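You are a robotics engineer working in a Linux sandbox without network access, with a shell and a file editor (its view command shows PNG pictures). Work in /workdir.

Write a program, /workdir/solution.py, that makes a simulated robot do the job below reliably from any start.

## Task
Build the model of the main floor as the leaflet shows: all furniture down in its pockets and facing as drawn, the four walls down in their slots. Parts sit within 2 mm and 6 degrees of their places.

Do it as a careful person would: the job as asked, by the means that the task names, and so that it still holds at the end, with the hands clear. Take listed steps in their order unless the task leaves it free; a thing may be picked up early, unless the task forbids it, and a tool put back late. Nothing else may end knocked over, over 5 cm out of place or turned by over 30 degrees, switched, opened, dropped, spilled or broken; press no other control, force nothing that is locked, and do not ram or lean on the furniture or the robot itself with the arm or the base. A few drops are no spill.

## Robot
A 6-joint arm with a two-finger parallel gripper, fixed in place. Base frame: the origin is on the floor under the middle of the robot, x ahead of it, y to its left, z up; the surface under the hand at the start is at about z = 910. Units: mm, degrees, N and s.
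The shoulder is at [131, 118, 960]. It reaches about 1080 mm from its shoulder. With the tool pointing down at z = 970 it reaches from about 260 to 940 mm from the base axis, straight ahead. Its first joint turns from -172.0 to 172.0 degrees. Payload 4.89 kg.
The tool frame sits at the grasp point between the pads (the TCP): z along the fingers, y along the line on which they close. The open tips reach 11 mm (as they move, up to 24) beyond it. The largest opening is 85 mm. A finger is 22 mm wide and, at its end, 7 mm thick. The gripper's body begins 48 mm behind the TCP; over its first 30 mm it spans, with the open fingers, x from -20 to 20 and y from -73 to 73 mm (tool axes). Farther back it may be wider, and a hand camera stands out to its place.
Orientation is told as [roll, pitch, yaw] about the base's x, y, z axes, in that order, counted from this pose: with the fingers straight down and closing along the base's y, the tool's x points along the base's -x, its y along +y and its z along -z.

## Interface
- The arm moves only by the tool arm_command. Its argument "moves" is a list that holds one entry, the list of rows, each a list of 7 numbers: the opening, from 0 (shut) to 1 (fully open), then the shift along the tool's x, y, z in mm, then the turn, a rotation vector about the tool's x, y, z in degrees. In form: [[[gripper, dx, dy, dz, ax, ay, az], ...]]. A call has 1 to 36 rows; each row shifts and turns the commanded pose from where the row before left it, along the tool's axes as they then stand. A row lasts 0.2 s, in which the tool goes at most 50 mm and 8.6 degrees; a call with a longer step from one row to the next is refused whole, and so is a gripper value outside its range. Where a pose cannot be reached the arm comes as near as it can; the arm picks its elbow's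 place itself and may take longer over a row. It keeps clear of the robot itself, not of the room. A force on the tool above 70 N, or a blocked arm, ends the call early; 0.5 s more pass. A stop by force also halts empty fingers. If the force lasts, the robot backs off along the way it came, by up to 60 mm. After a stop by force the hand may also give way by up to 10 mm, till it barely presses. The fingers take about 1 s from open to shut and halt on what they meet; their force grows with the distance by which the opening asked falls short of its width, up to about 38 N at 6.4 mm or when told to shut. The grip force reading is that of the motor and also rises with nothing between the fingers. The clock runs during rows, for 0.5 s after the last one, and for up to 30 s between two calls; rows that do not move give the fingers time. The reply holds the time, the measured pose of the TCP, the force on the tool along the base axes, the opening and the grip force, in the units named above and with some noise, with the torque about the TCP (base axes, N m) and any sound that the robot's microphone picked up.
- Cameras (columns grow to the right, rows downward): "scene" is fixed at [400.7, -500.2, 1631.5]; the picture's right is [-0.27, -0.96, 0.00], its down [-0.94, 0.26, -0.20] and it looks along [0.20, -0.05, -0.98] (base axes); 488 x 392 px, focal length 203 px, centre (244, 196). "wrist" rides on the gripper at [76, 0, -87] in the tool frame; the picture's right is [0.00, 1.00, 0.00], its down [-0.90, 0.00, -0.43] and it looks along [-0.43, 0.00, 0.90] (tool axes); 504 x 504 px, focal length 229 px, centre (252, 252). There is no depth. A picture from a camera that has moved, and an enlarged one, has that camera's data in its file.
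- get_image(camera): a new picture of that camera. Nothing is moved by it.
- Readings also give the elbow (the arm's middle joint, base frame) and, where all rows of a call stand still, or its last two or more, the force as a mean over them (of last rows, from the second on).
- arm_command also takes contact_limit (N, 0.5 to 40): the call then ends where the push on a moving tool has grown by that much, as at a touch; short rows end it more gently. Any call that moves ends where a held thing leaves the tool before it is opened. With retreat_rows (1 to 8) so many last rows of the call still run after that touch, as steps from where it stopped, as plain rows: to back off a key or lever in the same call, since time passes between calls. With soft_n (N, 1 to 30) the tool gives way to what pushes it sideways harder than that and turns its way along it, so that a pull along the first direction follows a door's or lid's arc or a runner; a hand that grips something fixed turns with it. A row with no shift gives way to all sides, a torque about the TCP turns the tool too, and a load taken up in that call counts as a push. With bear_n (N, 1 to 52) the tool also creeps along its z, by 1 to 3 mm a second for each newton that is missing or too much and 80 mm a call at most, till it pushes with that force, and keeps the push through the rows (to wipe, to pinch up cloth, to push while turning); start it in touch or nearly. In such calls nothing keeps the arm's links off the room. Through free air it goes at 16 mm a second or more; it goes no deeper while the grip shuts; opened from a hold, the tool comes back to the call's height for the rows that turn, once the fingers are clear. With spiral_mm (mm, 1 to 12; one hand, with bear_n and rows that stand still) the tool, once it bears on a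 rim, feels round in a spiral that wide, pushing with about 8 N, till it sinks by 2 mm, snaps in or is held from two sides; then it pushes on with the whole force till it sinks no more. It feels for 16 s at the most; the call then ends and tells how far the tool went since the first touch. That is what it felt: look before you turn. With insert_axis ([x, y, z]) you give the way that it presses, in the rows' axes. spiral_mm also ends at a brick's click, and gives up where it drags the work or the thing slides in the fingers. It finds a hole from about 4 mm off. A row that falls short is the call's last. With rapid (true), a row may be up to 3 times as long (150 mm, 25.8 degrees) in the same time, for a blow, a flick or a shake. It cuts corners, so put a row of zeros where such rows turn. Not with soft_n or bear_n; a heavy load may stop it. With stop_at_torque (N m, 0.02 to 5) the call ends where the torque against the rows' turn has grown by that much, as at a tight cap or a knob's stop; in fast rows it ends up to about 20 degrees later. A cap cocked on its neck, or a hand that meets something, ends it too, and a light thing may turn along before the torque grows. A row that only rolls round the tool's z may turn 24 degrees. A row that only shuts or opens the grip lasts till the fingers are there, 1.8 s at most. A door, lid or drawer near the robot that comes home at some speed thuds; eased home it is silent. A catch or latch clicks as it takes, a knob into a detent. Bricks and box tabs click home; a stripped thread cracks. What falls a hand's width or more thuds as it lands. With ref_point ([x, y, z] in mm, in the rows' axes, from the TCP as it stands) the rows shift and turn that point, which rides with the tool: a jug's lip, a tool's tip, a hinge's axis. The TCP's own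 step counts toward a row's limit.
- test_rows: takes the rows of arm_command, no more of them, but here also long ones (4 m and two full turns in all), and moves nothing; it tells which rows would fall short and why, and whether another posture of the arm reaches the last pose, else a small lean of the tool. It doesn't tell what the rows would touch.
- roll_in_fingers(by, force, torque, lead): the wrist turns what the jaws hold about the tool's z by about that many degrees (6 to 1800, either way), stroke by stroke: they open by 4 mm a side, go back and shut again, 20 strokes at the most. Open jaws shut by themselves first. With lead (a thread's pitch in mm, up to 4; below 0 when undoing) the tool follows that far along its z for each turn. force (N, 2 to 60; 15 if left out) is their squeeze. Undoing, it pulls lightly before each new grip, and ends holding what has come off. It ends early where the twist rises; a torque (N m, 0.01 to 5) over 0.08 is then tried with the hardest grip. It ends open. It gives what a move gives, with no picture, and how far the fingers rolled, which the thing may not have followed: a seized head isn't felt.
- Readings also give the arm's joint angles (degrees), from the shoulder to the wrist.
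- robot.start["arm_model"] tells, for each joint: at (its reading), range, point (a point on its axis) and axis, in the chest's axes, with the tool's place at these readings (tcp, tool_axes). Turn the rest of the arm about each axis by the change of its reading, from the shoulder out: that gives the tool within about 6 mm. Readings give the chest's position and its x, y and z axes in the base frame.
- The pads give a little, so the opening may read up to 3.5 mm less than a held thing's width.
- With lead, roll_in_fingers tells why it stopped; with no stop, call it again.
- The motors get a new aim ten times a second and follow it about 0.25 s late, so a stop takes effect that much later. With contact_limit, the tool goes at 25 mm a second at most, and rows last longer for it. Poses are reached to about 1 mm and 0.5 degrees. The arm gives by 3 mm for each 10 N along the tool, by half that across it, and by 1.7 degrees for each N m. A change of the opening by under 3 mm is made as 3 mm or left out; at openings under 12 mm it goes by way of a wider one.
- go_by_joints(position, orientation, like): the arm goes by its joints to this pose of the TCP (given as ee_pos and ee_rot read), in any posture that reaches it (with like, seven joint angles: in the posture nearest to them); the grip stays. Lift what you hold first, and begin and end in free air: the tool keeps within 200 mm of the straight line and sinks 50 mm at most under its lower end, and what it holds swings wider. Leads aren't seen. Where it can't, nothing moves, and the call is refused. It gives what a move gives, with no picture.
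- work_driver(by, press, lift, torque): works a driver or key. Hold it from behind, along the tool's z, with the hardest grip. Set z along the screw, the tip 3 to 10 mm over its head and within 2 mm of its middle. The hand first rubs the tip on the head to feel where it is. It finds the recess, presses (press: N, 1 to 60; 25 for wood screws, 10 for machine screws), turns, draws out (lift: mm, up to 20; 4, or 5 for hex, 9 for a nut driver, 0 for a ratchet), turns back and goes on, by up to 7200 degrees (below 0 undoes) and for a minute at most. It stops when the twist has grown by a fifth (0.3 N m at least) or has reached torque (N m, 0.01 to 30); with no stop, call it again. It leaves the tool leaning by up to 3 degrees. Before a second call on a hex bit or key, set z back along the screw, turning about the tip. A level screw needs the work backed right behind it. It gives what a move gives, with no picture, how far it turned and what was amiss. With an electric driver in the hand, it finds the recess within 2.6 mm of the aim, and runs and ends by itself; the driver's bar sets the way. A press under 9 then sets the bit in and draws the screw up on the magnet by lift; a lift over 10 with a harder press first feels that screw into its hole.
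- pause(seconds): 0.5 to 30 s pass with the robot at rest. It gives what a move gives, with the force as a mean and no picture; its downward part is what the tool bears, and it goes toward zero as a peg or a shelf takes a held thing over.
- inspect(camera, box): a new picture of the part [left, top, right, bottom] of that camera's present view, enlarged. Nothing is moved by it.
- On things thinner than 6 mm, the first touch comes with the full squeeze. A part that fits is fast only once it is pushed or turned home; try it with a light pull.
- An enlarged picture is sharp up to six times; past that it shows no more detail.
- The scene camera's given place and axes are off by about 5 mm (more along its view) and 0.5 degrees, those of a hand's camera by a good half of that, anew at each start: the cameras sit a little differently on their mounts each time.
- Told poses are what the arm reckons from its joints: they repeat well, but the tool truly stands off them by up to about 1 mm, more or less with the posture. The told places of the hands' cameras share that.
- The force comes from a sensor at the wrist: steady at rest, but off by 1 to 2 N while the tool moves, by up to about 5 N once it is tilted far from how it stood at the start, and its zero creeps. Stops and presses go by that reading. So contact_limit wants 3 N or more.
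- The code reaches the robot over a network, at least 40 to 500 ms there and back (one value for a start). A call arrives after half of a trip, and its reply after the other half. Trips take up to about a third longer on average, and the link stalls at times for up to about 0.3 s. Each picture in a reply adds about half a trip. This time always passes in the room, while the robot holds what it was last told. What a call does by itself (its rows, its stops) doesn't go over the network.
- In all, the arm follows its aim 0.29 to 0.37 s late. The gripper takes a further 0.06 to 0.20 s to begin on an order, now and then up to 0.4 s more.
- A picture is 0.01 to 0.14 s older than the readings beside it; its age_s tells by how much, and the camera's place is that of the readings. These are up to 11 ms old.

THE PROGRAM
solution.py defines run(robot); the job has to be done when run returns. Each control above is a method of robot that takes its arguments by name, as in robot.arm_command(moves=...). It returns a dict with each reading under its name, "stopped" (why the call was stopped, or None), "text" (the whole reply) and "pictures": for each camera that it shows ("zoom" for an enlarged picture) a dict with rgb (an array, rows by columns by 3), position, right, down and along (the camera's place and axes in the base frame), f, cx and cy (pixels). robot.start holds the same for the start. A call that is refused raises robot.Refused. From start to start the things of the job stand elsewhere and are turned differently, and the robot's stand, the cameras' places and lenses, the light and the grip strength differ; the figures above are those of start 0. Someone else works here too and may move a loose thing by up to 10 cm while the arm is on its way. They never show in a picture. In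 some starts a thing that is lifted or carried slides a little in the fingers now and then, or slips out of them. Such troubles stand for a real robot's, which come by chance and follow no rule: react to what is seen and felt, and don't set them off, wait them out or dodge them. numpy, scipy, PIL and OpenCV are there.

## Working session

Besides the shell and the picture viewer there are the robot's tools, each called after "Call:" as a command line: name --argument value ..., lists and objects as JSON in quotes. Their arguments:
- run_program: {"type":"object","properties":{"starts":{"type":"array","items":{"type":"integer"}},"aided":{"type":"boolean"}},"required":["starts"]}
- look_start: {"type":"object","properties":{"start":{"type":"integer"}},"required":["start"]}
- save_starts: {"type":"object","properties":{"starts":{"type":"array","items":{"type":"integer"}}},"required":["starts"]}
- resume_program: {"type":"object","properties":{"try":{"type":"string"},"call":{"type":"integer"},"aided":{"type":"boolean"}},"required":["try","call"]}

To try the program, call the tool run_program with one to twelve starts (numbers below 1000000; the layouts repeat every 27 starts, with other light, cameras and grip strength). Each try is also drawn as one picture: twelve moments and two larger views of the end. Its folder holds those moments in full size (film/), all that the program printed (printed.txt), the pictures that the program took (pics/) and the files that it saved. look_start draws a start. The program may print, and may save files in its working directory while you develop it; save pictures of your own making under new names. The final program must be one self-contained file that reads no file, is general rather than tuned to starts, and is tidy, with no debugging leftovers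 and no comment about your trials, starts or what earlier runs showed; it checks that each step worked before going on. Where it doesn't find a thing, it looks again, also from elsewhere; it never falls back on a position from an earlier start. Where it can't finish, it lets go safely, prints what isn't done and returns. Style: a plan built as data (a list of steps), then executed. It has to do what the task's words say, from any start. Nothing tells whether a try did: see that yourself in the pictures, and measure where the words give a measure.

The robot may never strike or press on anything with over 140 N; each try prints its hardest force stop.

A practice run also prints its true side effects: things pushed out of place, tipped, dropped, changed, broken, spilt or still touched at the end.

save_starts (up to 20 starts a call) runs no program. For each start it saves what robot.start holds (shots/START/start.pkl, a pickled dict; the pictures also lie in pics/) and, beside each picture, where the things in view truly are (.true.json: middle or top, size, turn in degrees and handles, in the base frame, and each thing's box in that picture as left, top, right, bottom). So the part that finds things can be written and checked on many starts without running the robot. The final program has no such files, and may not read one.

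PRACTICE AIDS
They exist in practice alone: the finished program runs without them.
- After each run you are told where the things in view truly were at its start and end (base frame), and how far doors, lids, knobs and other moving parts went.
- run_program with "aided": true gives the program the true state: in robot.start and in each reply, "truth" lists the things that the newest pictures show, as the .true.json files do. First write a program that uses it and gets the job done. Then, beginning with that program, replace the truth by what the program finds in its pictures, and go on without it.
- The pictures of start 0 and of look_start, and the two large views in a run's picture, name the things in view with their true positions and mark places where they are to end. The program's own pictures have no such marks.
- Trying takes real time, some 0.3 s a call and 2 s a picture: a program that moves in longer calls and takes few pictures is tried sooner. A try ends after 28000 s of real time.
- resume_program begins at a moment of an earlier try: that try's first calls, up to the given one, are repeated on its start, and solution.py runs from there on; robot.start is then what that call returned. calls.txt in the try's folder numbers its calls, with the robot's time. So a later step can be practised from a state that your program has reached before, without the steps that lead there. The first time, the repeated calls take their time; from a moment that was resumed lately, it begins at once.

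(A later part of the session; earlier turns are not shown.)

```bash
cd /workdir; ls -la . src dev runs | head -100; wc -l src/*.py dev/*.py
```

```text
.:
total 80
drwxr-xr-x  9 agent agent  4096 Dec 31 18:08 .
drwxr-xr-x 22 root  root   4096 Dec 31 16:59 ..
drwxr-xr-x  2 agent agent  4096 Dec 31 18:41 dev
drwxr-xr-x  2 agent agent  4096 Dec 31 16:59 pics
drwxr-xr-x 17 agent agent  4096 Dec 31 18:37 runs
drwxr-xr-x 32 agent agent  4096 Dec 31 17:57 shots
-rw-r--r--  1 agent agent 45045 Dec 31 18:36 solution.py
drwxr-xr-x  2 agent agent  4096 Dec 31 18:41 src
drwxr-xr-x  3 agent agent  4096 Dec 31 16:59 start0
drwxr-xr-x  2 agent agent  4096 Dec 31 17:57 view

dev:
total 156
drwxr-xr-x 2 agent agent 4096 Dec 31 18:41 .
drwxr-xr-x 9 agent agent 4096 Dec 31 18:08 ..
-rw-r--r-- 1 agent agent  766 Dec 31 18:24 basem.py
-rw-r--r-- 1 agent agent 2973 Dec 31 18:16 bundle.py
-rw-r--r-- 1 agent agent 3039 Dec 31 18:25 bundle3.py
-rw-r--r-- 1 agent agent  440 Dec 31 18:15 cal20.pkl
-rw-r--r-- 1 agent agent  440 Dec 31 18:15 cal3.pkl
-rw-r--r-- 1 agent agent 1737 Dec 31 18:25 cal7.py
-rw-r--r-- 1 agent agent  442 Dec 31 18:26 calb20.pkl
-rw-r--r-- 1 agent agent  442 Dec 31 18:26 calb3.pkl
-rw-r--r-- 1 agent agent  442 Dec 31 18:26 calb7.pkl
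-rw-r--r-- 1 agent agent  442 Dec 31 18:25 calc20.pkl
-rw-r--r-- 1 agent agent  442 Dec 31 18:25 calc3.pkl
-rw-r--r-- 1 agent agent  442 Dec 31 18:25 calc7.pkl
-rw-r--r-- 1 agent agent 1327 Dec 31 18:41 data.py
-rw-r--r-- 1 agent agent 3427 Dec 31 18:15 dims.py
-rw-r--r-- 1 agent agent 1254 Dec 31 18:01 e1.py
-rw-r--r-- 1 agent agent 1977 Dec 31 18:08 e2.py
-rw-r--r-- 1 agent agent 1344 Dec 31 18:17 e3.py
-rw-r--r-- 1 agent agent 1413 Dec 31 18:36 e4.py
-rw-r--r-- 1 agent agent 4019 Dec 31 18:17 explib.py
-rw-r--r-- 1 agent agent  433 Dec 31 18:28 f2.py
-rw-r--r-- 1 agent agent 1405 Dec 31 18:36 fake.py
-rw-r--r-- 1 agent agent 4016 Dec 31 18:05 fitbase.py
-rw-r--r-- 1 agent agent 2750 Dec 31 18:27 fitp.py
-rw-r--r-- 1 agent agent 1282 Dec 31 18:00 lay.py
-rw-r--r-- 1 agent agent 1023 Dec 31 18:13 lib.py
-rw-r--r-- 1 agent agent  378 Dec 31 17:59 m.py
-rw-r--r-- 1 agent agent  512 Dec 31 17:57 mont.py
-rw-r--r-- 1 agent agent 1456 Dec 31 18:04 ortho.py
-rw-r--r-- 1 agent agent 1493 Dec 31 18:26 parts.py
-rw-r--r-- 1 agent agent 2536 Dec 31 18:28 pm.py
-rw-r--r-- 1 agent agent  494 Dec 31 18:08 show.py
-rw-r--r-- 1 agent agent 1448 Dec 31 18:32 t1.py
-rw-r--r-- 1 agent agent  834 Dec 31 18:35 t2.py
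-rw-r--r-- 1 agent agent 1280 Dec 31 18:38 t3.py
-rw-r--r-- 1 agent agent 1423 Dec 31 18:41 t4.py
-rw-r--r-- 1 agent agent  807 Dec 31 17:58 tab.py
-rw-r--r-- 1 agent agent  701 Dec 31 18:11 tedge.py

runs:
total 68
drwxr-xr-x 17 agent agent 4096 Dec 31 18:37 .
drwxr-xr-x  9 agent agent 4096 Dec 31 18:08 ..
drwxr-xr-x  3 agent agent 4096 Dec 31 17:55 002_start1
drwxr-xr-x  4 agent agent 4096 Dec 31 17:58 004_start6
drwxr-xr-x  4 agent agent 4096 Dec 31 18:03 005_start20
drwxr-xr-x  4 agent agent 4096 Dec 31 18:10 006_start3
drwxr-xr-x  4 agent agent 4096 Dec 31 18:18 007_start7
drwxr-xr-x  4 agent agent 4096 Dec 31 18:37 008_start0
drwxr-xr-x  4 agent agent 4096 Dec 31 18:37 008_start1
drwxr-xr-x  4 agent agent 4096 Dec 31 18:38 008_start10
drwxr-xr-x  4 agent agent 4096 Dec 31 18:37 008_start11
drwxr-xr-x  4 agent agent 4096 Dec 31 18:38 008_start13
drwxr-xr-x  4 agent agent 4096 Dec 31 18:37 008_start14
drwxr-xr-x  4 agent agent 4096 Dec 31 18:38 008_start15
drwxr-xr-x  4 agent agent 4096 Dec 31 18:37 008_start19
drwxr-xr-x  4 agent agent 4096 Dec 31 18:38 008_start21
drwxr-xr-x  4 agent agent 4096 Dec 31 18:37 008_start25

src:
total 80
drwxr-xr-x 2 agent agent  4096 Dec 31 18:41 .
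drwxr-xr-x 9 agent agent  4096 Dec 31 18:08 ..
-rw-r--r-- 1 agent agent  2204 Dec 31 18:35 10_geometry.py
-rw-r--r-- 1 agent agent  5167 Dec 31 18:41 20_shape.py
-rw-r--r-- 1 agent agent  8077 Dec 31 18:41 30_models.py
-rw-r--r-- 1 agent agent 12276 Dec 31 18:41 40_match.py
-rw-r--r-- 1 agent agent  1547 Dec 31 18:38 45_calib.py
-rw-r--r-- 1 agent agent  8720 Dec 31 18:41 50_search.py
-rw-r--r-- 1 agent agent 10006 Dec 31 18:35 60_arm.py
-rw-r--r-- 1 agent agent  3767 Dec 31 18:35 70_hand.py
-rw-r--r-- 1 agent agent  4145 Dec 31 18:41 80_room.py
    87 src/10_geometry.py
   107 src/20_shape.py
   161 src/30_models.py
   234 src/40_match.py
    31 src/45_calib.py
   153 src/50_search.py
   192 src/60_arm.py
    88 src/70_hand.py
    87 src/80_room.py
     7 dev/basem.py
    41 dev/bundle.py
    41 dev/bundle3.py
    26 dev/cal7.py
    22 dev/data.py
    52 dev/dims.py
    29 dev/e1.py
    35 dev/e2.py
    26 dev/e3.py
    28 dev/e4.py
    74 dev/explib.py
     7 dev/f2.py
    21 dev/fake.py
    74 dev/fitbase.py
    38 dev/fitp.py
    23 dev/lay.py
    20 dev/lib.py
     8 dev/m.py
    11 dev/mont.py
    27 dev/ortho.py
    26 dev/parts.py
    19 dev/pm.py
    12 dev/show.py
    20 dev/t1.py
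    15 dev/t2.py
    20 dev/t3.py
    20 dev/t4.py
    12 dev/tab.py
    15 dev/tedge.py
  1909 total
```

```bash
cd /workdir; cat src/10_geometry.py src/20_shape.py src/30_models.py
```

```text
"""Builds the model of the main floor as its leaflet shows.

The hand's camera finds every part by matching a model of it to the pictures.
Each part is then picked up, lined up over its pocket by eye, set down by feel
and checked. Lengths are in mm, angles in degrees, poses are 4 x 4 matrices in
the robot's base frame unless a name says otherwise.
"""
import functools
import itertools
from dataclasses import dataclass, field

import cv2
import numpy as np
from numpy.linalg import inv, norm
from scipy import ndimage
from scipy.optimize import least_squares
from scipy.sparse import csgraph
from scipy.spatial.transform import Rotation

# ---------------------------------------------------------------- geometry

X, Y, Z = np.eye(3)


def pose(rotation=np.eye(3), position=(0, 0, 0)):
    m = np.eye(4)
    m[:3, :3], m[:3, 3] = rotation, position
    return m


def shift(x=0.0, y=0.0, z=0.0):
    return pose(position=(x, y, z))


def turn(axis, degrees=1.0):
    return pose(cv2.Rodrigues(np.radians(degrees) * np.asarray(axis, float))[0])


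def flat_pose(x, y, z, yaw):
    return shift(x, y, z) @ turn(Z, yaw)


def to_pose(vector):
    """The pose with this shift and rotation vector (six numbers)."""
    return shift(*vector[:3]) @ turn(vector[3:])


def to_vector(m):
    return np.r_[m[:3, 3], Rotation.from_matrix(m[:3, :3]).as_rotvec(degrees=True)]


def apply(m, points):
    return np.asarray(points) @ m[:3, :3].T + m[:3, 3]


def unit(v):
    return v / (norm(v, axis=-1, keepdims=True) + 1e-12)


def bearing(v):
    return np.degrees(np.arctan2(v[1], v[0]))


def heading(degrees):
    return np.array([np.cos(np.radians(degrees)), np.sin(np.radians(degrees)), 0.0])


def gap(a, b):
    """Distance and angle between two poses."""
    d = to_vector(inv(a) @ b)
    return norm(d[:3]), norm(d[3:])


def blend(a, b, t):
    d = to_vector(inv(a) @ b)
    return a @ to_pose(d * t)


def spaced(lo, hi, step):
    """Middles of equal pieces of lo..hi, none longer than step."""
    n = max(1, int(np.ceil((hi - lo) / step)))
    return lo + (np.arange(n) + 0.5) * (hi - lo) / n


def lattice(*axes):
    return np.stack(np.meshgrid(*axes, indexing="ij"), -1).reshape(-1, len(axes))


# ------------------------------------------------------------------ shapes

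BOX, POST, HOLE = range(3)


def box(x0, x1, y0, y1, z0, z1, colour, top=None, bevel=0.0):
    return BOX, (x0, y0, z0), (x1, y1, z1), colour, top or colour, bevel


def post(x, y, radius, z0, z1, colour, top=None):
    return POST, (x - radius, y - radius, z0), (x + radius, y + radius, z1), colour, top or colour, 0.0


def hole(x0, x1, y0, y1, z0, z1, colour, floor):
    return HOLE, (x0, y0, z0), (x1, y1, z1), colour, floor, 0.0


class Shape:
    """A body of boxes and upright posts, less holes, with its foot at z = 0."""

    def __init__(self, *pieces):
        self.pieces = pieces
        kind, lo, hi, side, top, bevel = zip(*pieces)
        self.kind, self.bevel = np.array(kind), np.array(bevel)
        self.lo, self.hi = np.array(lo, float), np.array(hi, float)
        self.colours = np.array([side, side, top], float).transpose(1, 0, 2)
        solid = self.kind != HOLE
        self.bounds = np.array([self.lo[solid].min(0), self.hi[solid].max(0)])
        self.centre = self.bounds.mean(0)
        self.radius = norm(self.bounds[1] - self.centre)
        self.corners = lattice(*self.bounds.T)
        self._edges = {}

    def grown(self, margin):
        return [(kind, np.subtract(lo, margin), np.add(hi, margin), *more) for kind, lo, hi, *more in self.pieces]

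    def cast(self, origin, rays):
        """Depth of the first hit of each ray (inf for none) and its face: 3 * piece + axis."""
        rays = np.where(abs(rays) < 1e-9, 1e-9, rays).T
        a = (self.lo - origin).T[:, :, None] / rays[:, None]
        b = (self.hi - origin).T[:, :, None] / rays[:, None]
        near, far = np.minimum(a, b), np.maximum(a, b)
        posts = self.kind == POST
        if posts.any():
            middle = (self.lo + self.hi)[posts, :2] / 2 - origin[:2]
            radius = (self.hi - self.lo)[posts, :1] / 2
            square = rays[0] ** 2 + rays[1] ** 2
            closest = middle @ rays[:2] / square
            half = closest ** 2 - ((middle ** 2).sum(1, keepdims=True) - radius ** 2) / square
            half = np.sign(half) * np.sqrt(abs(half))
            near[:2, posts], far[:2, posts] = closest - half, closest + half
        enter, leave = near.max(0), far.min(0)
        holes = np.flatnonzero(self.kind == HOLE)
        hit = np.where((enter < leave) & (enter > 0), enter, np.inf)
        hit[holes] = np.inf
        each = np.arange(rays.shape[1])
        piece = hit.argmin(0)
        depth, face = hit[piece, each], 3 * piece + near[:, piece, each].argmax(0)
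        for _ in range(2 if len(holes) else 0):
            inside = (enter[holes] < depth) & (depth < leave[holes])
            piece, sinks = holes[inside.argmax(0)], inside.any(0)
            depth = np.where(sinks, leave[piece, each], depth)
            face = np.where(sinks, 3 * piece + far[:, piece, each].argmin(0), face)
        return depth, face

    def edges(self, step, eye=None):
        """Points on the edges, their directions and their pieces; with eye, posts' outlines too."""
        if step not in self._edges:
            self._edges[step] = self._fixed_edges(step)
        rows = [self._edges[step]]
        for i in np.flatnonzero(self.kind == POST) if eye is not None else ():
            middle, radius = (self.lo[i] + self.hi[i]) / 2, (self.hi[i, 0] - self.lo[i, 0]) / 2
            away = max(norm((eye - middle)[:2]), radius)
            for side in (-1, 1):
                angle = bearing(eye - middle) + side * np.degrees(np.arccos(radius / away))
                x, y, _ = middle + radius * heading(angle)
                rows.append([[x, y, z, *Z, i] for z in spaced(self.lo[i, 2], self.hi[i, 2], step)])
        rows = np.vstack(rows)
        return rows[:, :3], rows[:, 3:6], rows[:, 6].astype(int)

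    def _fixed_edges(self, step):
        rows = []
        for i, (lo, hi) in enumerate(zip(self.lo, self.hi)):
            if self.kind[i] == POST:
                radius = (hi[0] - lo[0]) / 2
                for angle, z in lattice(spaced(0, 360, np.degrees(step / radius)), (lo[2], hi[2])):
                    x, y, _ = (lo + hi) / 2 + radius * heading(angle)
                    rows.append([x, y, z, *heading(angle + 90), i])
                continue
            for axis in np.flatnonzero(hi - lo > 1.5):
                spans = [(a, b) if b - a > 0.25 else ((a + b) / 2,) for a, b in zip(lo, hi)]
                spans[axis] = spaced(lo[axis] + self.bevel[i], hi[axis] - self.bevel[i], step)
                rows += [[*p, *np.eye(3)[axis], i] for p in lattice(*spans)]
        return np.array(rows)

    def distance(self, points):
        """Distance of points from the solid pieces; below zero inside."""
        solid = self.kind != HOLE
        middle, half = (self.lo + self.hi)[solid] / 2, (self.hi - self.lo)[solid] / 2
        offset = points[:, None] - middle
        out = abs(offset) - half
        posts = self.kind[solid] == POST
        out[:, posts, 0] = norm(offset[:, posts, :2], axis=2) - half[posts, 0]
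        out[:, posts, 1] = -1e3
        return (norm(np.maximum(out, 0), axis=2) + np.minimum(out.max(2), 0)).min(1)



# ------------------------------------------------- the kit and its leaflet

# Colours are ratios to the table top's red, green and blue, for sides and for tops.
METAL, METAL_TOP = (0.66, 0.66, 0.67), (1.00, 1.02, 1.04)
WOOD, WOOD_TOP = (0.52, 0.46, 0.38), (0.72, 0.64, 0.54)
WALNUT, WALNUT_TOP = (0.36, 0.32, 0.29), (0.66, 0.56, 0.50)
FLOOR, FLOOR_TOP = (0.50, 0.45, 0.38), (0.90, 0.82, 0.69)
CREAM, CREAM_TOP = (0.88, 0.87, 0.84), (1.14, 1.12, 1.07)
STONE, STONE_TOP = (0.62, 0.63, 0.64), (0.87, 0.88, 0.89)
CLOTH, CLOTH_TOP = (0.36, 0.36, 0.35), (0.48, 0.49, 0.49)
GLASS, GLASS_TOP = (0.75, 0.89, 0.97), (0.97, 1.14, 1.23)
PLASTER, PLASTER_TOP = (0.95, 0.93, 0.89), (1.24, 1.22, 1.18)
FELT, SLOT, BLACK = (0.35, 0.35, 0.36), (0.20, 0.17, 0.16), (0.33, 0.34, 0.34)
RUG, AMBER, WHITE = (1.02, 1.02, 1.01), (1.13, 0.94, 0.64), (1.08, 1.09, 1.09)

TABLE_HEIGHT, WALL_HEIGHT, LEAFLET_HEIGHT = 910.0, 128.0, 270.0
INK = 0.002         # thickness given to prints
PLAY = 0.35         # between a part and each side of its pocket
BASE_TOP, POCKET_DEPTH, SLOT_DEPTH = 20.0, 6.0, 12.0


@dataclass(eq=False)
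class Kind:
    """A kind of thing. Its front faces its own -y."""
    name: str
    shape: Shape
    grips: tuple = ()       # (x, y, z, the axis on which the fingers close, width)
    same: tuple = (0,)      # turns after which it looks just the same
    alike: tuple = (180,)   # turns after which it looks nearly the same
    feet: int = 1           # how many of its first pieces go into the base
    rest: "Kind" = None     # the stand in which it comes
    stance: np.ndarray = field(default_factory=pose)    # how it stands over the table


def plinth(length, depth, side=WOOD, top=WOOD_TOP):
    return box(-length / 2, length / 2, -depth / 2, depth / 2, 0, 6, side, top)


def front_print(x0, x1, z0, z1, y, colour, layer=1):
    return box(x0, x1, y - layer * INK, y, z0, z1, colour)


def window(x0, x1, z0, z1):
    return [front_print(x0, x1, z0, z1, y, GLASS) for y in (-3.3, 3.3)]


def wall(name, length, *prints, same=(0,), alike=(180,)):
    half, foot = length / 2, 0.35 * length
    rest = Kind("wall rest", Shape(box(-foot, foot, -27, 27, 0, 6, WOOD, WOOD_TOP),
                                   box(-foot, foot, -27, -3.4, 6, 20, WOOD, WOOD_TOP),
                                   box(-foot, foot, 3.4, 27, 6, 20, WOOD, WOOD_TOP)))
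    shape = Shape(box(-half, half, -3, 3, 0, 122, PLASTER, PLASTER_TOP), *prints)
    grips = [(x, 0, 105, Y, 6) for x in (0, -20, 20, -40, 40)]
    return Kind(name, shape, grips, same, alike, rest=rest, stance=shift(z=6))


SINK = Kind("sink counter", Shape(
    plinth(102, 24), box(-51, 51, -12, 12, 6, 40, CREAM), box(-51, 51, -12, 12, 40, 42.1, STONE, STONE_TOP),
    box(-16, 8, -8, 6, 42.1, 42.5, METAL, METAL_TOP), post(-4, 9, 1, 42, 51, METAL)),
    [(x, 0, 30, Y, 24) for x in (0, -18, 18, -36, 36)])
RANGE = Kind("range", Shape(
    plinth(64, 24), box(-32, -12, -12, 12, 6, 40, CREAM), box(18, 32, -12, 12, 6, 40, CREAM),
    box(-32, -12, -12, 12, 40, 42.1, STONE, STONE_TOP), box(18, 32, -12, 12, 40, 42.1, STONE, STONE_TOP),
    box(-12, 18, -12, 12, 6, 42, METAL, METAL_TOP), box(-11, 17, -11, 9, 42, 42.3, BLACK),
    box(-12, 18, 9, 12, 42, 51, METAL, METAL_TOP), front_print(-8, 14, 18, 32.5, -12.2, BLACK)),
    [(x, 0, 30, Y, 24) for x in (3, -15, 18)] + [(0, 0, 30, X, 64)])
FRIDGE = Kind("fridge", Shape(
    plinth(34, 30), box(-17, 17, -13.5, 15, 6, 75, METAL, METAL_TOP, 1),
    front_print(-12.5, -5.5, 42, 56, -13.7, BLACK), front_print(-2.5, -1.7, 8, 73, -13.7, BLACK),
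    post(-4.2, -14.4, 0.7, 30, 64.5, METAL), post(-0.2, -14.4, 0.7, 30, 64.5, METAL)),
    [(0, 0.7, 58, X, 34), (0, 0.7, 66, X, 34), (0, 0, 58, Y, 30)], alike=(90, 180, 270))
ISLAND = Kind("island", Shape(
    plinth(72, 46), box(-34, 34, -4, 22, 6, 40, CREAM), box(-36, 36, -13, 23, 39.9, 42.2, STONE, STONE_TOP),
    *[post(x, -16, r, z0, z1, BLACK) for x in (-20, 0, 20) for r, z0, z1 in ((5.3, 6, 30), (6, 30, 32))]),
    [(0, 5, 32, X, 72), (0, 5, 43, Y, 36)])
DINING = Kind("dining table", Shape(
    plinth(24, 24), post(0, 0, 24, 27.8, 36.1, WALNUT, WALNUT_TOP), post(0, 0, 8.9, 6, 6.1, BLACK),
    post(0, 0, 4.5, 6, 28, BLACK)),
    [(0, 0, 30, heading(a), 48) for a in range(0, 180, 15)], (0, 90, 180, 270), range(10, 90, 10))
CHAIR = Kind("chair", Shape(
    plinth(20, 20), box(-10, 10, -10, 10, 17, 25.5, CREAM, CREAM_TOP, 1),
    box(-10, 10, 5.5, 10, 25, 42, CREAM, CREAM_TOP, 1),
    *[box(x - 1.4, x + 1.4, y - 1.4, y + 1.4, 6, 17, BLACK) for x in (-8, 8) for y in (-8, 8)]),
    [(0, 0, 23, X, 20), (0, 0, 23, Y, 20)], alike=(90, 180, 270))
LAMP = Kind("lamp table", Shape(
    plinth(18, 18), box(-9, 9, -9, 9, 6, 24, METAL, STONE_TOP, 0.4), post(0, 0, 3, 24, 37, METAL),
    post(0, 0, 7, 37, 47, AMBER)),
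    [(0, 0, 22, X, 18), (0, 0, 22, Y, 18)], (0, 90, 180, 270), (22, 45, 67))
COFFEE = Kind("coffee table", Shape(
    plinth(36, 22, METAL, METAL), box(-18, 18, -11, 11, 19.6, 22, METAL, GLASS_TOP),
    box(-18, 18, -11, 11, 11, 13, METAL),
    *[box(x - 1.5, x + 1.5, y - 1.5, y + 1.5, 6, 20, METAL) for x in (-16.5, 16.5) for y in (-9.5, 9.5)]),
    [(0, 0, 20, Y, 22), (0, 0, 20, X, 36)], (0, 180), ())
SOFA = Kind("sofa", Shape(
    box(-61, 61, 10, 46, 0, 6, WOOD, WOOD_TOP), box(27, 61, -46, 46, 0, 6, WOOD, WOOD_TOP),
    *[box(*span, CLOTH, CLOTH_TOP, 1) for span in (
        (-61, 61, 10, 46, 6, 24.5), (27, 61, -46, 10, 6, 24.5), (-61, 61, 38, 46, 24.5, 37),
        (53, 61, -46, 38, 24.5, 37), (-61, -55, 10, 38, 24.5, 33.5), (27, 53, -46, -40, 24.5, 33.5))],
    *[box(x - 7, x + 7, 33, 38, 24.5, 38, CREAM, CREAM_TOP, 1.5) for x in (-46, -30, 43)]),
    [(x, 28, 21, Y, 36) for x in (8, -10, -28, -45)] + [(44, y, 21, X, 34) for y in (-10, -28)],
    alike=(), feet=2)
WIDE_WALL = wall("wide window wall", 132, *window(-32, 32, 62, 102), same=(0, 180), alike=())
THREE_WALL = wall("three window wall", 132, *window(-51, -29, 81, 101), *window(-11, 11, 81, 101),
                  *window(29, 51, 81, 101), same=(0, 180), alike=())
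CUPBOARD_WALL = wall("cupboard wall", 136, front_print(-67, 28, 68, 106, -3.2, WHITE),
                     front_print(32, 66, 86, 110, -3.2, WHITE), front_print(-18, 12, 68, 84, -3.2, BLACK, 2))
MIRROR_WALL = wall("mirror wall", 258, front_print(29, 103, 56, 83, -3.2, METAL),
                   front_print(32, 101, 58, 80, -3.2, GLASS, 2))


@dataclass(eq=False)
class Step:
    """One part of the leaflet's steps, and its place in the base's own frame."""
    number: int
    kind: Kind
    x: float
    y: float
    yaw: float

    @property
    def depth(self):
        return SLOT_DEPTH if self.kind.rest else POCKET_DEPTH

    @property
    def place(self):
        return flat_pose(self.x, self.y, BASE_TOP - self.depth, self.yaw)

    def holes(self):
        shape, colours = self.kind.shape, (SLOT, SLOT) if self.kind.rest else (FLOOR, FELT)
        for lo, hi in zip(shape.lo[:self.kind.feet], shape.hi):
            (x0, y0, z), (x1, y1, _) = np.sort(apply(self.place, [lo, hi]), axis=0)
            yield hole(x0 - PLAY, x1 + PLAY, y0 - PLAY, y1 + PLAY, z + 0.2, BASE_TOP + 3 * INK, *colours)


PLAN = [
    Step(2, FRIDGE, -87, 54, 0),
    Step(2, RANGE, -140, 57, 0),
    Step(2, SINK, -188, 18, 90),
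    Step(2, ISLAND, -100, -29, 0),
    Step(3, DINING, 8, 1, 0),
    Step(3, CHAIR, 8, 41, 0),
    Step(3, CHAIR, -32, 1, 90),
    Step(3, CHAIR, 48, 1, -90),
    Step(3, CHAIR, 8, -39, 180),
    Step(4, LAMP, 62, 55, 0),
    Step(4, SOFA, 139, 23, 0),
    Step(4, COFFEE, 118, -1, 0),
    Step(5, MIRROR_WALL, 71, 75, 0),
    Step(5, CUPBOARD_WALL, -132, 75, 0),
    Step(5, WIDE_WALL, -206, 3, 90),
    Step(5, THREE_WALL, 206, 3, -90),
]

BASE = Kind("base", Shape(
    box(-218, 218, -87, 87, 0, BASE_TOP, WALNUT, WALNUT_TOP),
    box(-201, 201, -65, 71.5, BASE_TOP, BASE_TOP + INK, FLOOR_TOP),
    box(68, 190, -41, 29, BASE_TOP, BASE_TOP + 2 * INK, RUG),
    *[h for step in PLAN for h in step.holes()]))
LEAFLET = Kind("leaflet", Shape(box(-210, 210, 0, 3, 0, 297, WHITE)), alike=(), stance=shift(z=4) @ turn(X, -30))
```

```bash
cd /workdir; cat src/40_match.py src/45_calib.py src/50_search.py
```

```text
# ------------------------------------------------- matching models to pictures

TO_HUE = np.array([[1 / 3, 1, 0], [1 / 3, -1, 1], [1 / 3, 0, -1]], np.float32)
TABLE_SPREAD = np.array([0.25, 0.035, 0.035])
HALTON = (np.arange(1, 2001)[:, None] * np.sqrt([2, 3, 5, 7, 11, 13])) % 1 * 2 - 1


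class View:
    """A picture, the pose of its camera, and the shapes of the hand that stand in it."""

    def __init__(self, picture, camera, hand=()):
        self.camera, self.hand = camera, list(hand)
        self.f, self.middle = picture["f"], np.array([picture["cx"], picture["cy"]])
        self.rgb = picture["rgb"]
        self.size = np.array(self.rgb.shape[1::-1])
        smooth = cv2.GaussianBlur(self.rgb.astype(np.float32), (0, 0), 0.7)
        self.tone = np.log(smooth + 12)
        self.slopes = [cv2.Sobel(smooth, -1, *d, scale=1 / 8) for d in ((1, 0), (0, 1))]
        relative = np.hypot(*self.slopes) / (smooth + 12)
        self.grain = max(2.5 * np.percentile(norm(relative, axis=2), 35), 0.012)

    @property
    def eye(self):
        return self.camera[:3, 3]

    def pixels(self):
        return lattice(np.arange(self.size[1]), np.arange(self.size[0]))[:, ::-1] + 0.5

    def enlarge(self, image):
        return cv2.resize(image.astype(np.float32), tuple(self.size), interpolation=cv2.INTER_LINEAR)

    def coarse(self):
        """On a coarse grid: the tone, where the hand is not, and where the rays meet the table's level."""
        size = self.size // 8
        pixels = (lattice(np.arange(size[1]), np.arange(size[0]))[:, ::-1] + 0.5) * self.size / size
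        rays = self.rays(pixels)
        spots = self.eye + rays * ((TABLE_HEIGHT - self.eye[2]) / np.minimum(rays[:, 2], -1e-3))[:, None]
        free = ndimage.minimum_filter((self.cast(self.hand, pixels)[1] < 0).reshape(size[::-1]), 3)
        return cv2.resize(self.tone, tuple(size), interpolation=cv2.INTER_AREA), free, spots.reshape(*size[::-1], 3)

    def hue(self):
        """Lightness, redness and yellowness of each pixel, against the bare table around it."""
        tone, free, spots = self.coarse
        tone = tone @ TO_HUE
        out = norm(spots[..., :2] - SHOULDER[:2], axis=2)
        plain = np.exp(-(np.hypot(*np.gradient(tone[..., 0])) / 0.04) ** 2)
        likely = (free * plain * np.where((out > 320) & (out < 1050), 1, 0.02) + 1e-6)[..., None]
        some = tone.reshape(-1, 3)[::7]
        votes = np.exp(-(((some[:, None] - some) / TABLE_SPREAD) ** 2).sum(2)) @ likely.ravel()[::7]
        table = some[np.argmax(votes * np.exp(some[:, 0] - 4 * some[:, 2]))]
        for width in (14, 7):
            weight = likely * np.exp(-(((tone - table) / TABLE_SPREAD) ** 2).sum(2, keepdims=True))
            total, share = (ndimage.gaussian_filter(a, (width, width, 0)) for a in (weight * tone, weight))
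            table = (total + 0.02 * table) / (share + 0.02)
        return self.tone @ TO_HUE - self.enlarge(table)

    def project(self, points):
        local = (points - self.eye) @ self.camera[:3, :3]
        depth = np.maximum(local[..., 2], 1.0)
        return self.middle + self.f * local[..., :2] / depth[..., None], depth

    def rays(self, pixels):
        return np.c_[(pixels - self.middle) / self.f, np.ones(len(pixels))] @ self.camera[:3, :3].T

    def holds(self, pixels, margin=2):
        return ((pixels > margin) & (pixels < self.size - margin)).all(-1)

    def read(self, image, pixels):
        """Values of an image at these places, which may lie between its pixels."""
        flat = (pixels - 0.5).astype(np.float32).reshape(-1, pixels.shape[-2], 2)
        values = cv2.remap(image, flat, None, cv2.INTER_LINEAR, borderMode=cv2.BORDER_REPLICATE)
        return values.reshape(pixels.shape[:-1] + image.shape[2:])

    def cast(self, bodies, pixels):
        """For each pixel: depth, number of the body (-1: none), its face and its colour."""
        rays = self.rays(pixels)
        depth, body = np.full(len(rays), np.inf), np.full(len(rays), -1)
        face, colour = np.zeros(len(rays), int), np.ones((len(rays), 3))
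        ways = unit(rays)
        for i, (shape, where) in enumerate(bodies):
            centre = apply(where, shape.centre) - self.eye
            near = np.flatnonzero(centre @ centre - (ways @ centre) ** 2 < shape.radius ** 2)
            if len(near):
                rotation = where[:3, :3]
                d, f = shape.cast((self.eye - where[:3, 3]) @ rotation, rays[near] @ rotation)
                first = d < depth[near]
                at = near[first]
                depth[at], body[at], face[at] = d[first], i, f[first]
                colour[at] = shape.colours.reshape(-1, 3)[f[first]]
        return depth, body, face, colour


class Outline:
    """The points at which a shape's edges should show in a view, and what the picture has there."""

    def __init__(self, view, shape, where, others=(), step=1.5):
        self.view = view
        points, ways, pieces = shape.edges(step, apply(inv(where), view.eye))
        points, ways = apply(where, points), ways @ where[:3, :3].T
        pixels, depth = view.project(points)
        along = view.project(points + 0.1 * ways)[0] - pixels
        keep = view.holds(pixels, 3) & (norm(along, axis=1) * depth / view.f > 0.02)
        points, ways, pieces, pixels, depth, along = (
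            a[keep] for a in (points, ways, pieces, pixels, depth, along))
        across = unit(along) @ [[0, 1], [-1, 0]]
        bodies = [(shape, where), *others, *view.hand]
        probes = pixels + np.array([-0.1, 0.1, -2.0, 2.0])[:, None, None] * across
        hit, body, face, colour = (a.reshape(4, len(points), *a.shape[1:])
                                   for a in view.cast(bodies, probes.reshape(-1, 2)))
        hit = np.minimum(hit, 1e4)
        label = body * 3 + face % 3 + 1000 * colour.sum(2)
        shows = (hit[:2].min(0) > depth - 0.5) & (abs(hit[:2] - depth).min(0) < 2.5)
        jump = abs(hit[0] - hit[1]) > 2.5
        is_edge = jump | (label[0] != label[1])
        free = (body[:2] == 0).any(0) & (body < len(bodies) - len(view.hand)).all(0)
        keep = shows & is_edge & free
        outward = np.where(hit[0] < hit[1], 1.0, -1.0)
        plane = unit(np.cross(ways, points - view.eye))
        plane *= np.sign((plane @ view.camera[:3, :2] * across).sum(1))[:, None]
        rounding = shape.bevel[pieces] * (abs(plane @ where[:3, :3]).sum(1) - 1) * jump
        self.points = (points - plane * (outward * rounding)[:, None])[keep]
        self.pixels, self.depth = view.project(self.points)
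        self.across, self.ways = across[keep], ways[keep]
        self.pieces = pieces[keep]
        step_in_tone = np.log(colour[1] / colour[0]).mean(1)[keep]
        self.sign = np.sign(step_in_tone) * (abs(step_in_tone) > 0.5)
        lone = (label[0] == label[2]) & (label[1] == label[3])
        sharp = jump | (shape.bevel[pieces] == 0)
        self.weight = (np.where(lone, 1.0, 0.15) * np.where(sharp, 1.0, 0.2))[keep]

    def jacobian(self, frame):
        """Pixels by which each point moves across its edge for mm and degrees in a frame."""
        view = self.view
        slant = (self.across * (self.pixels - view.middle)).sum(1) / view.f
        push = np.c_[self.across, -slant] @ view.camera[:3, :3].T @ frame[:3, :3]
        push *= (view.f / self.depth)[:, None]
        return np.c_[push, np.radians(np.cross(apply(inv(frame), self.points), push))]

    def profiles(self, offsets):
        """Slope of the picture across the edge at these offsets, and how clear it is (0 to 1)."""
        view, n = self.view, self.across[:, None]
        at = self.pixels[:, None] + offsets[:, None] * n
        gx, gy = (view.read(s, at) for s in view.slopes)
        normal, sideways = gx * n[..., :1] + gy * n[..., 1:], gy * n[..., :1] - gx * n[..., 1:]
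        slope = np.sqrt(np.maximum((normal ** 2).sum(2) - 3 * (sideways ** 2).sum(2), 0))
        strongest = ndimage.maximum_filter1d(slope, 1 + 2 * int(2.6 / (offsets[1] - offsets[0])))
        slope *= (normal.sum(2) * self.sign[:, None] >= 0) & view.holds(at, 1)
        contrast = (slope / np.exp(view.read(view.tone, at).mean(2))) ** 2
        no_halo = np.clip(2.5 * slope / (strongest + 1e-6) - 0.4, 0, 1)
        return slope, no_halo * contrast / (contrast + view.grain ** 2)

    def peaks(self, reach):
        """Offset of the nearest clear edge in the picture, and how clear it is."""
        offsets = np.arange(-reach - 2.5, reach + 2.6, 0.5)
        slope, clear, offsets = (a[..., 4:-4] for a in (*self.profiles(offsets), offsets))
        left, top, right = slope[:, :-2], slope[:, 1:-1], slope[:, 2:]
        worth = ((top >= left) & (top > right)) * clear[:, 1:-1]
        best = (worth * top ** 0.3 / (1 + (offsets[1:-1] / reach) ** 2)).argmax(1)
        left, top, right, worth = (a[np.arange(len(best)), best] for a in (left, top, right, worth))
        fine = 0.25 * (right - left) / np.maximum(2 * top - left - right, 1e-6)
        return offsets[best + 1] + np.clip(fine, -0.25, 0.25), worth


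@dataclass
class Match:
    """A pose found in pictures: the share of its edges that show, and its information matrix."""
    pose: np.ndarray
    support: float = 0.0
    count: float = 0.0
    information: np.ndarray = field(default_factory=lambda: np.zeros((6, 6)))


def align(views, shape, where, spread, others=(), frame=None, step=1.5, rounds=4, search=True):
    """Fits a pose to the views. It may stray by about spread (mm, degrees) along a frame's axes."""
    frame = pose(position=apply(where, shape.centre)) if frame is None else frame
    spread = np.asarray(spread, float)
    change = np.zeros(6)

    def moved():
        return frame @ to_pose(change * spread) @ inv(frame) @ where

    def outlines():
        found = [Outline(v, shape, moved(), others, step) for v in views]
        found = [o for o in found if len(o.points)]
        return found, [o.jacobian(frame) * spread for o in found]

    for width in ((1.5, 0.4) if search else ()):
        found, jacobians = outlines()
        change += best_change(found, jacobians, width) if found else 0
    match = Match(where)
    for i in range(rounds):
        found, jacobians = outlines()
        if not found:
            return match
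        offset, clear = np.hstack([o.peaks(3.0 if i < rounds / 2 else 2.0) for o in found])
        weight, jacobian = np.hstack([o.weight for o in found]), np.vstack(jacobians)
        more = np.zeros(6)
        for tolerance in (1.5, 1.0, 0.7, 0.6):
            misfit = offset - jacobian @ more
            trust = weight * clear / (1 + (misfit / tolerance) ** 2) ** 2
            information = jacobian.T @ (jacobian * trust[:, None])
            more = np.linalg.solve(information + np.eye(6), jacobian.T @ (trust * offset) - change)
        change += more
        support = weight @ (clear * np.exp(-(misfit / 1.3) ** 2)) / weight.sum()
        scale = np.maximum(spread, 1e-9)
        match = Match(moved(), support, weight.sum(), information / np.outer(scale, scale))
        if i and abs(jacobian @ more).max() < 0.3:
            break
    return match


def best_change(outlines, jacobians, width):
    """Among changes of up to width spreads, the one that lays most edges on edges of the picture."""
    tables = []
    for outline, jacobian in zip(outlines, jacobians):
        reach = int(min(1.3 * width * norm(jacobian, axis=1).max(), 60)) + 3
        clear = outline.profiles(np.arange(-reach, reach + 1.0))[1]
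        clear -= 0.6 * ndimage.uniform_filter1d(clear, 11, axis=1)
        tables.append((clear * outline.weight[:, None], reach, jacobian.astype(np.float32)))
    best = np.zeros(6)
    for zoom, count in ((1.0, 1200), (0.3, 300), (0.1, 200)):
        tries = np.vstack([best, best + zoom * width * HALTON[:count]]).astype(np.float32)
        total = 0
        for clear, reach, jacobian in tables:
            soft = ndimage.gaussian_filter1d(clear, max(0.7, 0.08 * zoom * reach), axis=1)
            at = np.clip(jacobian @ tries.T + (reach + 0.5), 0, 2 * reach).astype(int)
            total = total + np.take_along_axis(soft, at, 1).sum(0)
        best = tries[np.argmax(total)].astype(float)
    return best



def calibrate(views, where):
    """From views of the base: the camera's true pose on the hand, the base's pose and how well it fits."""
    told, values = [view.camera for view in views], np.zeros(10)

    def base(x):
        return where @ flat_pose(*x[6:])

    def misfits(x):
        rows = [x[:3] / 3, x[3:6] / 0.3, x[8:9] / 3]
        for camera, seen, whiten in sightings:
            rows.append(whiten @ to_vector(inv(camera @ to_pose(x[:6]) @ seen) @ base(x) @ shift(z=BASE_TOP)))
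        return np.hstack(rows)

    for spread in ((4, 4, 5, 0, 0, 0.7), (1, 1, 1, 0.1, 0.1, 0.2)):
        sightings, supports = [], []
        for view, camera in zip(views, told):
            view.camera = camera @ to_pose(values[:6])
            match = Match(base(values))
            for search, loose in ((True, spread), (False, (2, 2, 3, 0.5, 0.5, 0.3))):
                match = align([view], BASE.shape, match.pose, loose, frame=match.pose @ shift(z=BASE_TOP),
                              step=2.5, search=search)
            doubt = inv(match.information + 1e-3 * np.eye(6)) + np.diag([0.25] * 3 + [0.04] * 3) ** 2
            seen = inv(view.camera) @ match.pose @ shift(z=BASE_TOP)
            sightings.append((camera, seen, inv(np.linalg.cholesky(doubt))))
            supports.append(match.support)
        values = least_squares(misfits, values, loss="cauchy", f_scale=2).x
    for view, camera in zip(views, told):
        view.camera = camera @ to_pose(values[:6])
    return to_pose(values[:6]), base(values), np.median(supports)


# ------------------------------------------------------ searching the table

def likeness(hue, colour, loose=1.0):
    """How well hues agree with a colour, from 0 to 1."""
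    wanted = np.log(colour).astype(np.float32) @ TO_HUE
    spread = np.array([0.17 * loose, 0.03, 0.035], np.float32) + 0.17 * abs(wanted)
    return 1 / (1 + 0.5 * (((hue - wanted) / spread) ** 2).sum(-1)) ** 2


@functools.cache
def pattern(kind):
    """What shows of a kind from above: (x, y, z, direction) on its level edges, and (x, y, z, colour) on its tops."""
    bodies = [(kind.shape, kind.stance)] + ([(kind.rest.shape, pose())] if kind.rest else [])
    middle, radius = apply(kind.stance, kind.shape.centre), kind.shape.radius + 15
    blank = dict(rgb=np.zeros((120, 120, 3), np.uint8), f=60 * 2000 / radius, cx=60, cy=60)
    edges = []
    for azimuth in (45, 135, 225, 315, None):
        lean = pose() if azimuth is None else turn(heading(azimuth), 18)
        view = View(blank, shift(*middle) @ lean @ shift(z=2000) @ DOWN)
        for body in bodies:
            found = Outline(view, *body, [other for other in bodies if other is not body], radius / 25)
            edges += [(*p, bearing(w)) for p, w in zip(found.points, found.ways) if abs(w[2]) < 0.1]
    depth, body, _, colour = view.cast(bodies, view.pixels)
    inner = ndimage.binary_erosion((body >= 0).reshape(120, 120), iterations=2).ravel()
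    tops = np.c_[view.eye + view.rays(view.pixels[inner]) * depth[inner, None], colour[inner]]
    return [rows[(len(rows) * (HALTON[:count, 0] + 1) / 2).astype(int)]
            for rows, count in ((np.array(edges), 60), (tops, 30))]


class Chart:
    """Views laid onto level planes over a part of the table: what lies in a plane agrees between them."""

    def __init__(self, views, frame, half, cell):
        self.corner, self.cell = frame @ shift(-half[0], -half[1]), cell
        self.size = tuple(int(2 * h / cell) + 1 for h in half)
        self.sheets, self.layers = [(view, self.features(view)) for view in views], {}

    def features(self, view):
        """For each pixel, times its weight: hue, clearness of an edge by its doubled direction, and one."""
        gx, gy = (slope / np.exp(view.tone) for slope in view.slopes)
        gx, gy = (g - cv2.GaussianBlur(g, (0, 0), 4) for g in (gx, gy))
        xx, xy, yy = (gx * gx).sum(2), (gx * gy).sum(2), (gy * gy).sum(2)
        strength, angle = xx + yy, np.arctan2(2 * xy, xx - yy).ravel() / 2
        strength *= np.clip(2 * strength / (ndimage.maximum_filter(strength, 5) + 1e-9), 0, 1) ** 2
        clear = cv2.dilate(strength / (strength + view.grain ** 2), np.ones((2, 2))).ravel()
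        across = np.c_[np.cos(angle), np.sin(angle)]
        slant = (across * (view.pixels - view.middle)).sum(1) / view.f
        normal = np.c_[across, -slant] @ view.camera[:3, :3].T @ self.corner[:3, :2]
        doubled = 2 * np.arctan2(normal[:, 0], -normal[:, 1])
        steep = np.maximum(-unit(view.rays(view.pixels))[:, 2], 0)
        scale = (view.eye[2] - self.corner[2, 3]) / view.f
        weight = view.enlarge(view.coarse[1]).ravel() * steep ** 3 / max(scale / self.cell, 0.4)
        sheet = np.c_[view.hue.reshape(-1, 3), clear * np.cos(doubled), clear * np.sin(doubled), np.ones(len(clear))]
        sheet = (sheet * weight[:, None]).astype(np.float32).reshape(*view.rgb.shape[:2], 6)
        blur = 0.5 * self.cell / scale
        gain = np.array([1, 1, 1, max(blur, 1), max(blur, 1), 1], np.float32)
        return cv2.GaussianBlur(sheet, (0, 0), blur) * gain

    def layer(self, height):
        """The mean of the views' features in the plane so far above the table."""
        height = 2 * self.cell * round(height / 2 / self.cell)
        if height not in self.layers:
            total = np.zeros((*self.size[::-1], 6), np.float32)
            for view, sheet in self.sheets:
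                plane = (inv(view.camera) @ self.corner @ shift(z=height))[:3, [0, 1, 3]] * (self.cell, self.cell, 1)
                to_pixels = np.c_[np.eye(3)[:, :2] * view.f, np.r_[view.middle - 0.5, 1]] @ plane
                ahead = np.add.outer(np.arange(self.size[1]) * plane[2, 1], np.arange(self.size[0]) * plane[2, 0])
                flat = cv2.warpPerspective(sheet, to_pixels, self.size, flags=cv2.INTER_LINEAR | cv2.WARP_INVERSE_MAP)
                total += flat * (ahead + plane[2, 2] > 0)[..., None]
            self.layers[height] = np.ascontiguousarray((total / (total[..., 5:] + 0.05)).transpose(2, 0, 1))
        return self.layers[height]

    def spots(self):
        return apply(self.corner, lattice(*(np.arange(n) * self.cell for n in self.size[::-1]), [0])[:, [1, 0, 2]])

    def proposals(self, kind, count, taken=()):
        """The poses at which a kind shows best, away from the bodies that are taken."""
        edges, tops = pattern(kind)
        radius = norm(edges[:, :2], axis=1).max()
        pad = int(max(radius, norm(tops[:, :2], axis=1).max()) / self.cell) + 2
        padded = functools.cache(lambda height, channel: np.pad(self.layer(height)[channel], pad))
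        agreeing = functools.cache(lambda height, *colour: np.pad(
            likeness(self.layer(height)[:3].transpose(1, 2, 0), colour) * self.layer(height)[5], pad))
        period = 360 / len(kind.same)
        best, best_yaw = np.zeros((2, *self.size[::-1]), np.float32)

        def add(total, image, factor, x, y):
            i, j = np.round(apply(turn(Z, yaw), (x, y, 0))[:2] / self.cell).astype(int) + pad
            cv2.scaleAdd(image[j:j + self.size[1], i:i + self.size[0]], factor, total, dst=total)

        for yaw in spaced(0, period, min(12, np.degrees(1.8 * self.cell / radius))):
            edge, colour = np.zeros((2, *best.shape), np.float32)
            for x, y, z, way in edges:
                for channel, factor in enumerate(heading(2 * (way + yaw))[:2], 3):
                    add(edge, padded(round(z), channel), factor / len(edges), x, y)
            for x, y, z, *tint in tops:
                add(colour, agreeing(round(z), *tint), 1 / len(tops), x, y)
            score = np.maximum(edge, 0) * (colour + 0.15)
            best_yaw[score > best] = yaw
            best = np.maximum(best, score)
        peaks = np.flatnonzero((best == ndimage.maximum_filter(best, 7)) & (best > 0.01))
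        peaks = peaks[np.argsort(-best.ravel()[peaks])][:300]
        poses = (shift(*self.spots[i]) @ turn(Z, bearing(self.corner[:, 0]) + best_yaw.ravel()[i]) @ kind.stance
                 for i in peaks)
        return list(itertools.islice((p for p in poses if not clashes(kind.shape, p, taken)), count))


def clashes(shape, where, bodies, depth=3.0):
    """Whether a shape would reach so deep into one of the bodies."""
    return room_for(carried(where[None], balls_of(shape)), bodies, 1.0)[0] < -depth


def best_views(views, shape, where, others, count):
    """The views that show most of a shape, and most finely."""
    points = apply(where, shape.edges(shape.radius / 3)[0])

    def worth(view):
        pixels, depth = view.project(points)
        shown = view.holds(pixels).mean()
        return shown and shown * (1 - hidden(points, view.eye, [*others, *view.hand])) * view.f / depth.mean()

    worths = np.array([worth(view) for view in views])
    return [views[i] for i in np.argsort(-worths)[:count] if worths[i] > 0.25 * worths.max()]


def hidden(points, eye, bodies):
    """The share of these points that the bodies hide from the eye."""
    covered = np.zeros(len(points), bool)
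    for shape, where in bodies:
        covered |= shape.cast(apply(inv(where), eye), (points - eye) @ where[:3, :3])[0] < 0.99
    return covered.mean()


def colour_fit(views, shape, where, others):
    """How well a shape's colours agree with the views, from 0 to 1; each colour counts by the root of its area."""
    agreements, tints = [np.zeros(0)], [np.zeros(0)]
    for view in views:
        corners = view.project(apply(where, shape.corners))[0]
        lo, hi = np.clip([corners.min(0), corners.max(0)], 1, view.size - 1)
        pixels = lo + (hi - lo) * (HALTON[:900, :2] + 1) / 2
        _, body, face, colour = view.cast([(shape, where), *others, *view.hand], pixels)
        own = body == 0
        if own.any():
            upward = abs(where[2, face[own] % 3]) > 0.7
            seen = view.read(view.hue, pixels[own])
            agreements.append(np.where(upward, likeness(seen, colour[own]), likeness(seen, colour[own], 1.7)))
            tints.append(colour[own].sum(1))
    _, group, sizes = np.unique(np.hstack(tints), return_inverse=True, return_counts=True)
    weight = 1 / np.sqrt(sizes[group] + 10)
    return weight @ np.hstack(agreements) / (weight.sum() + 1e-9)
```

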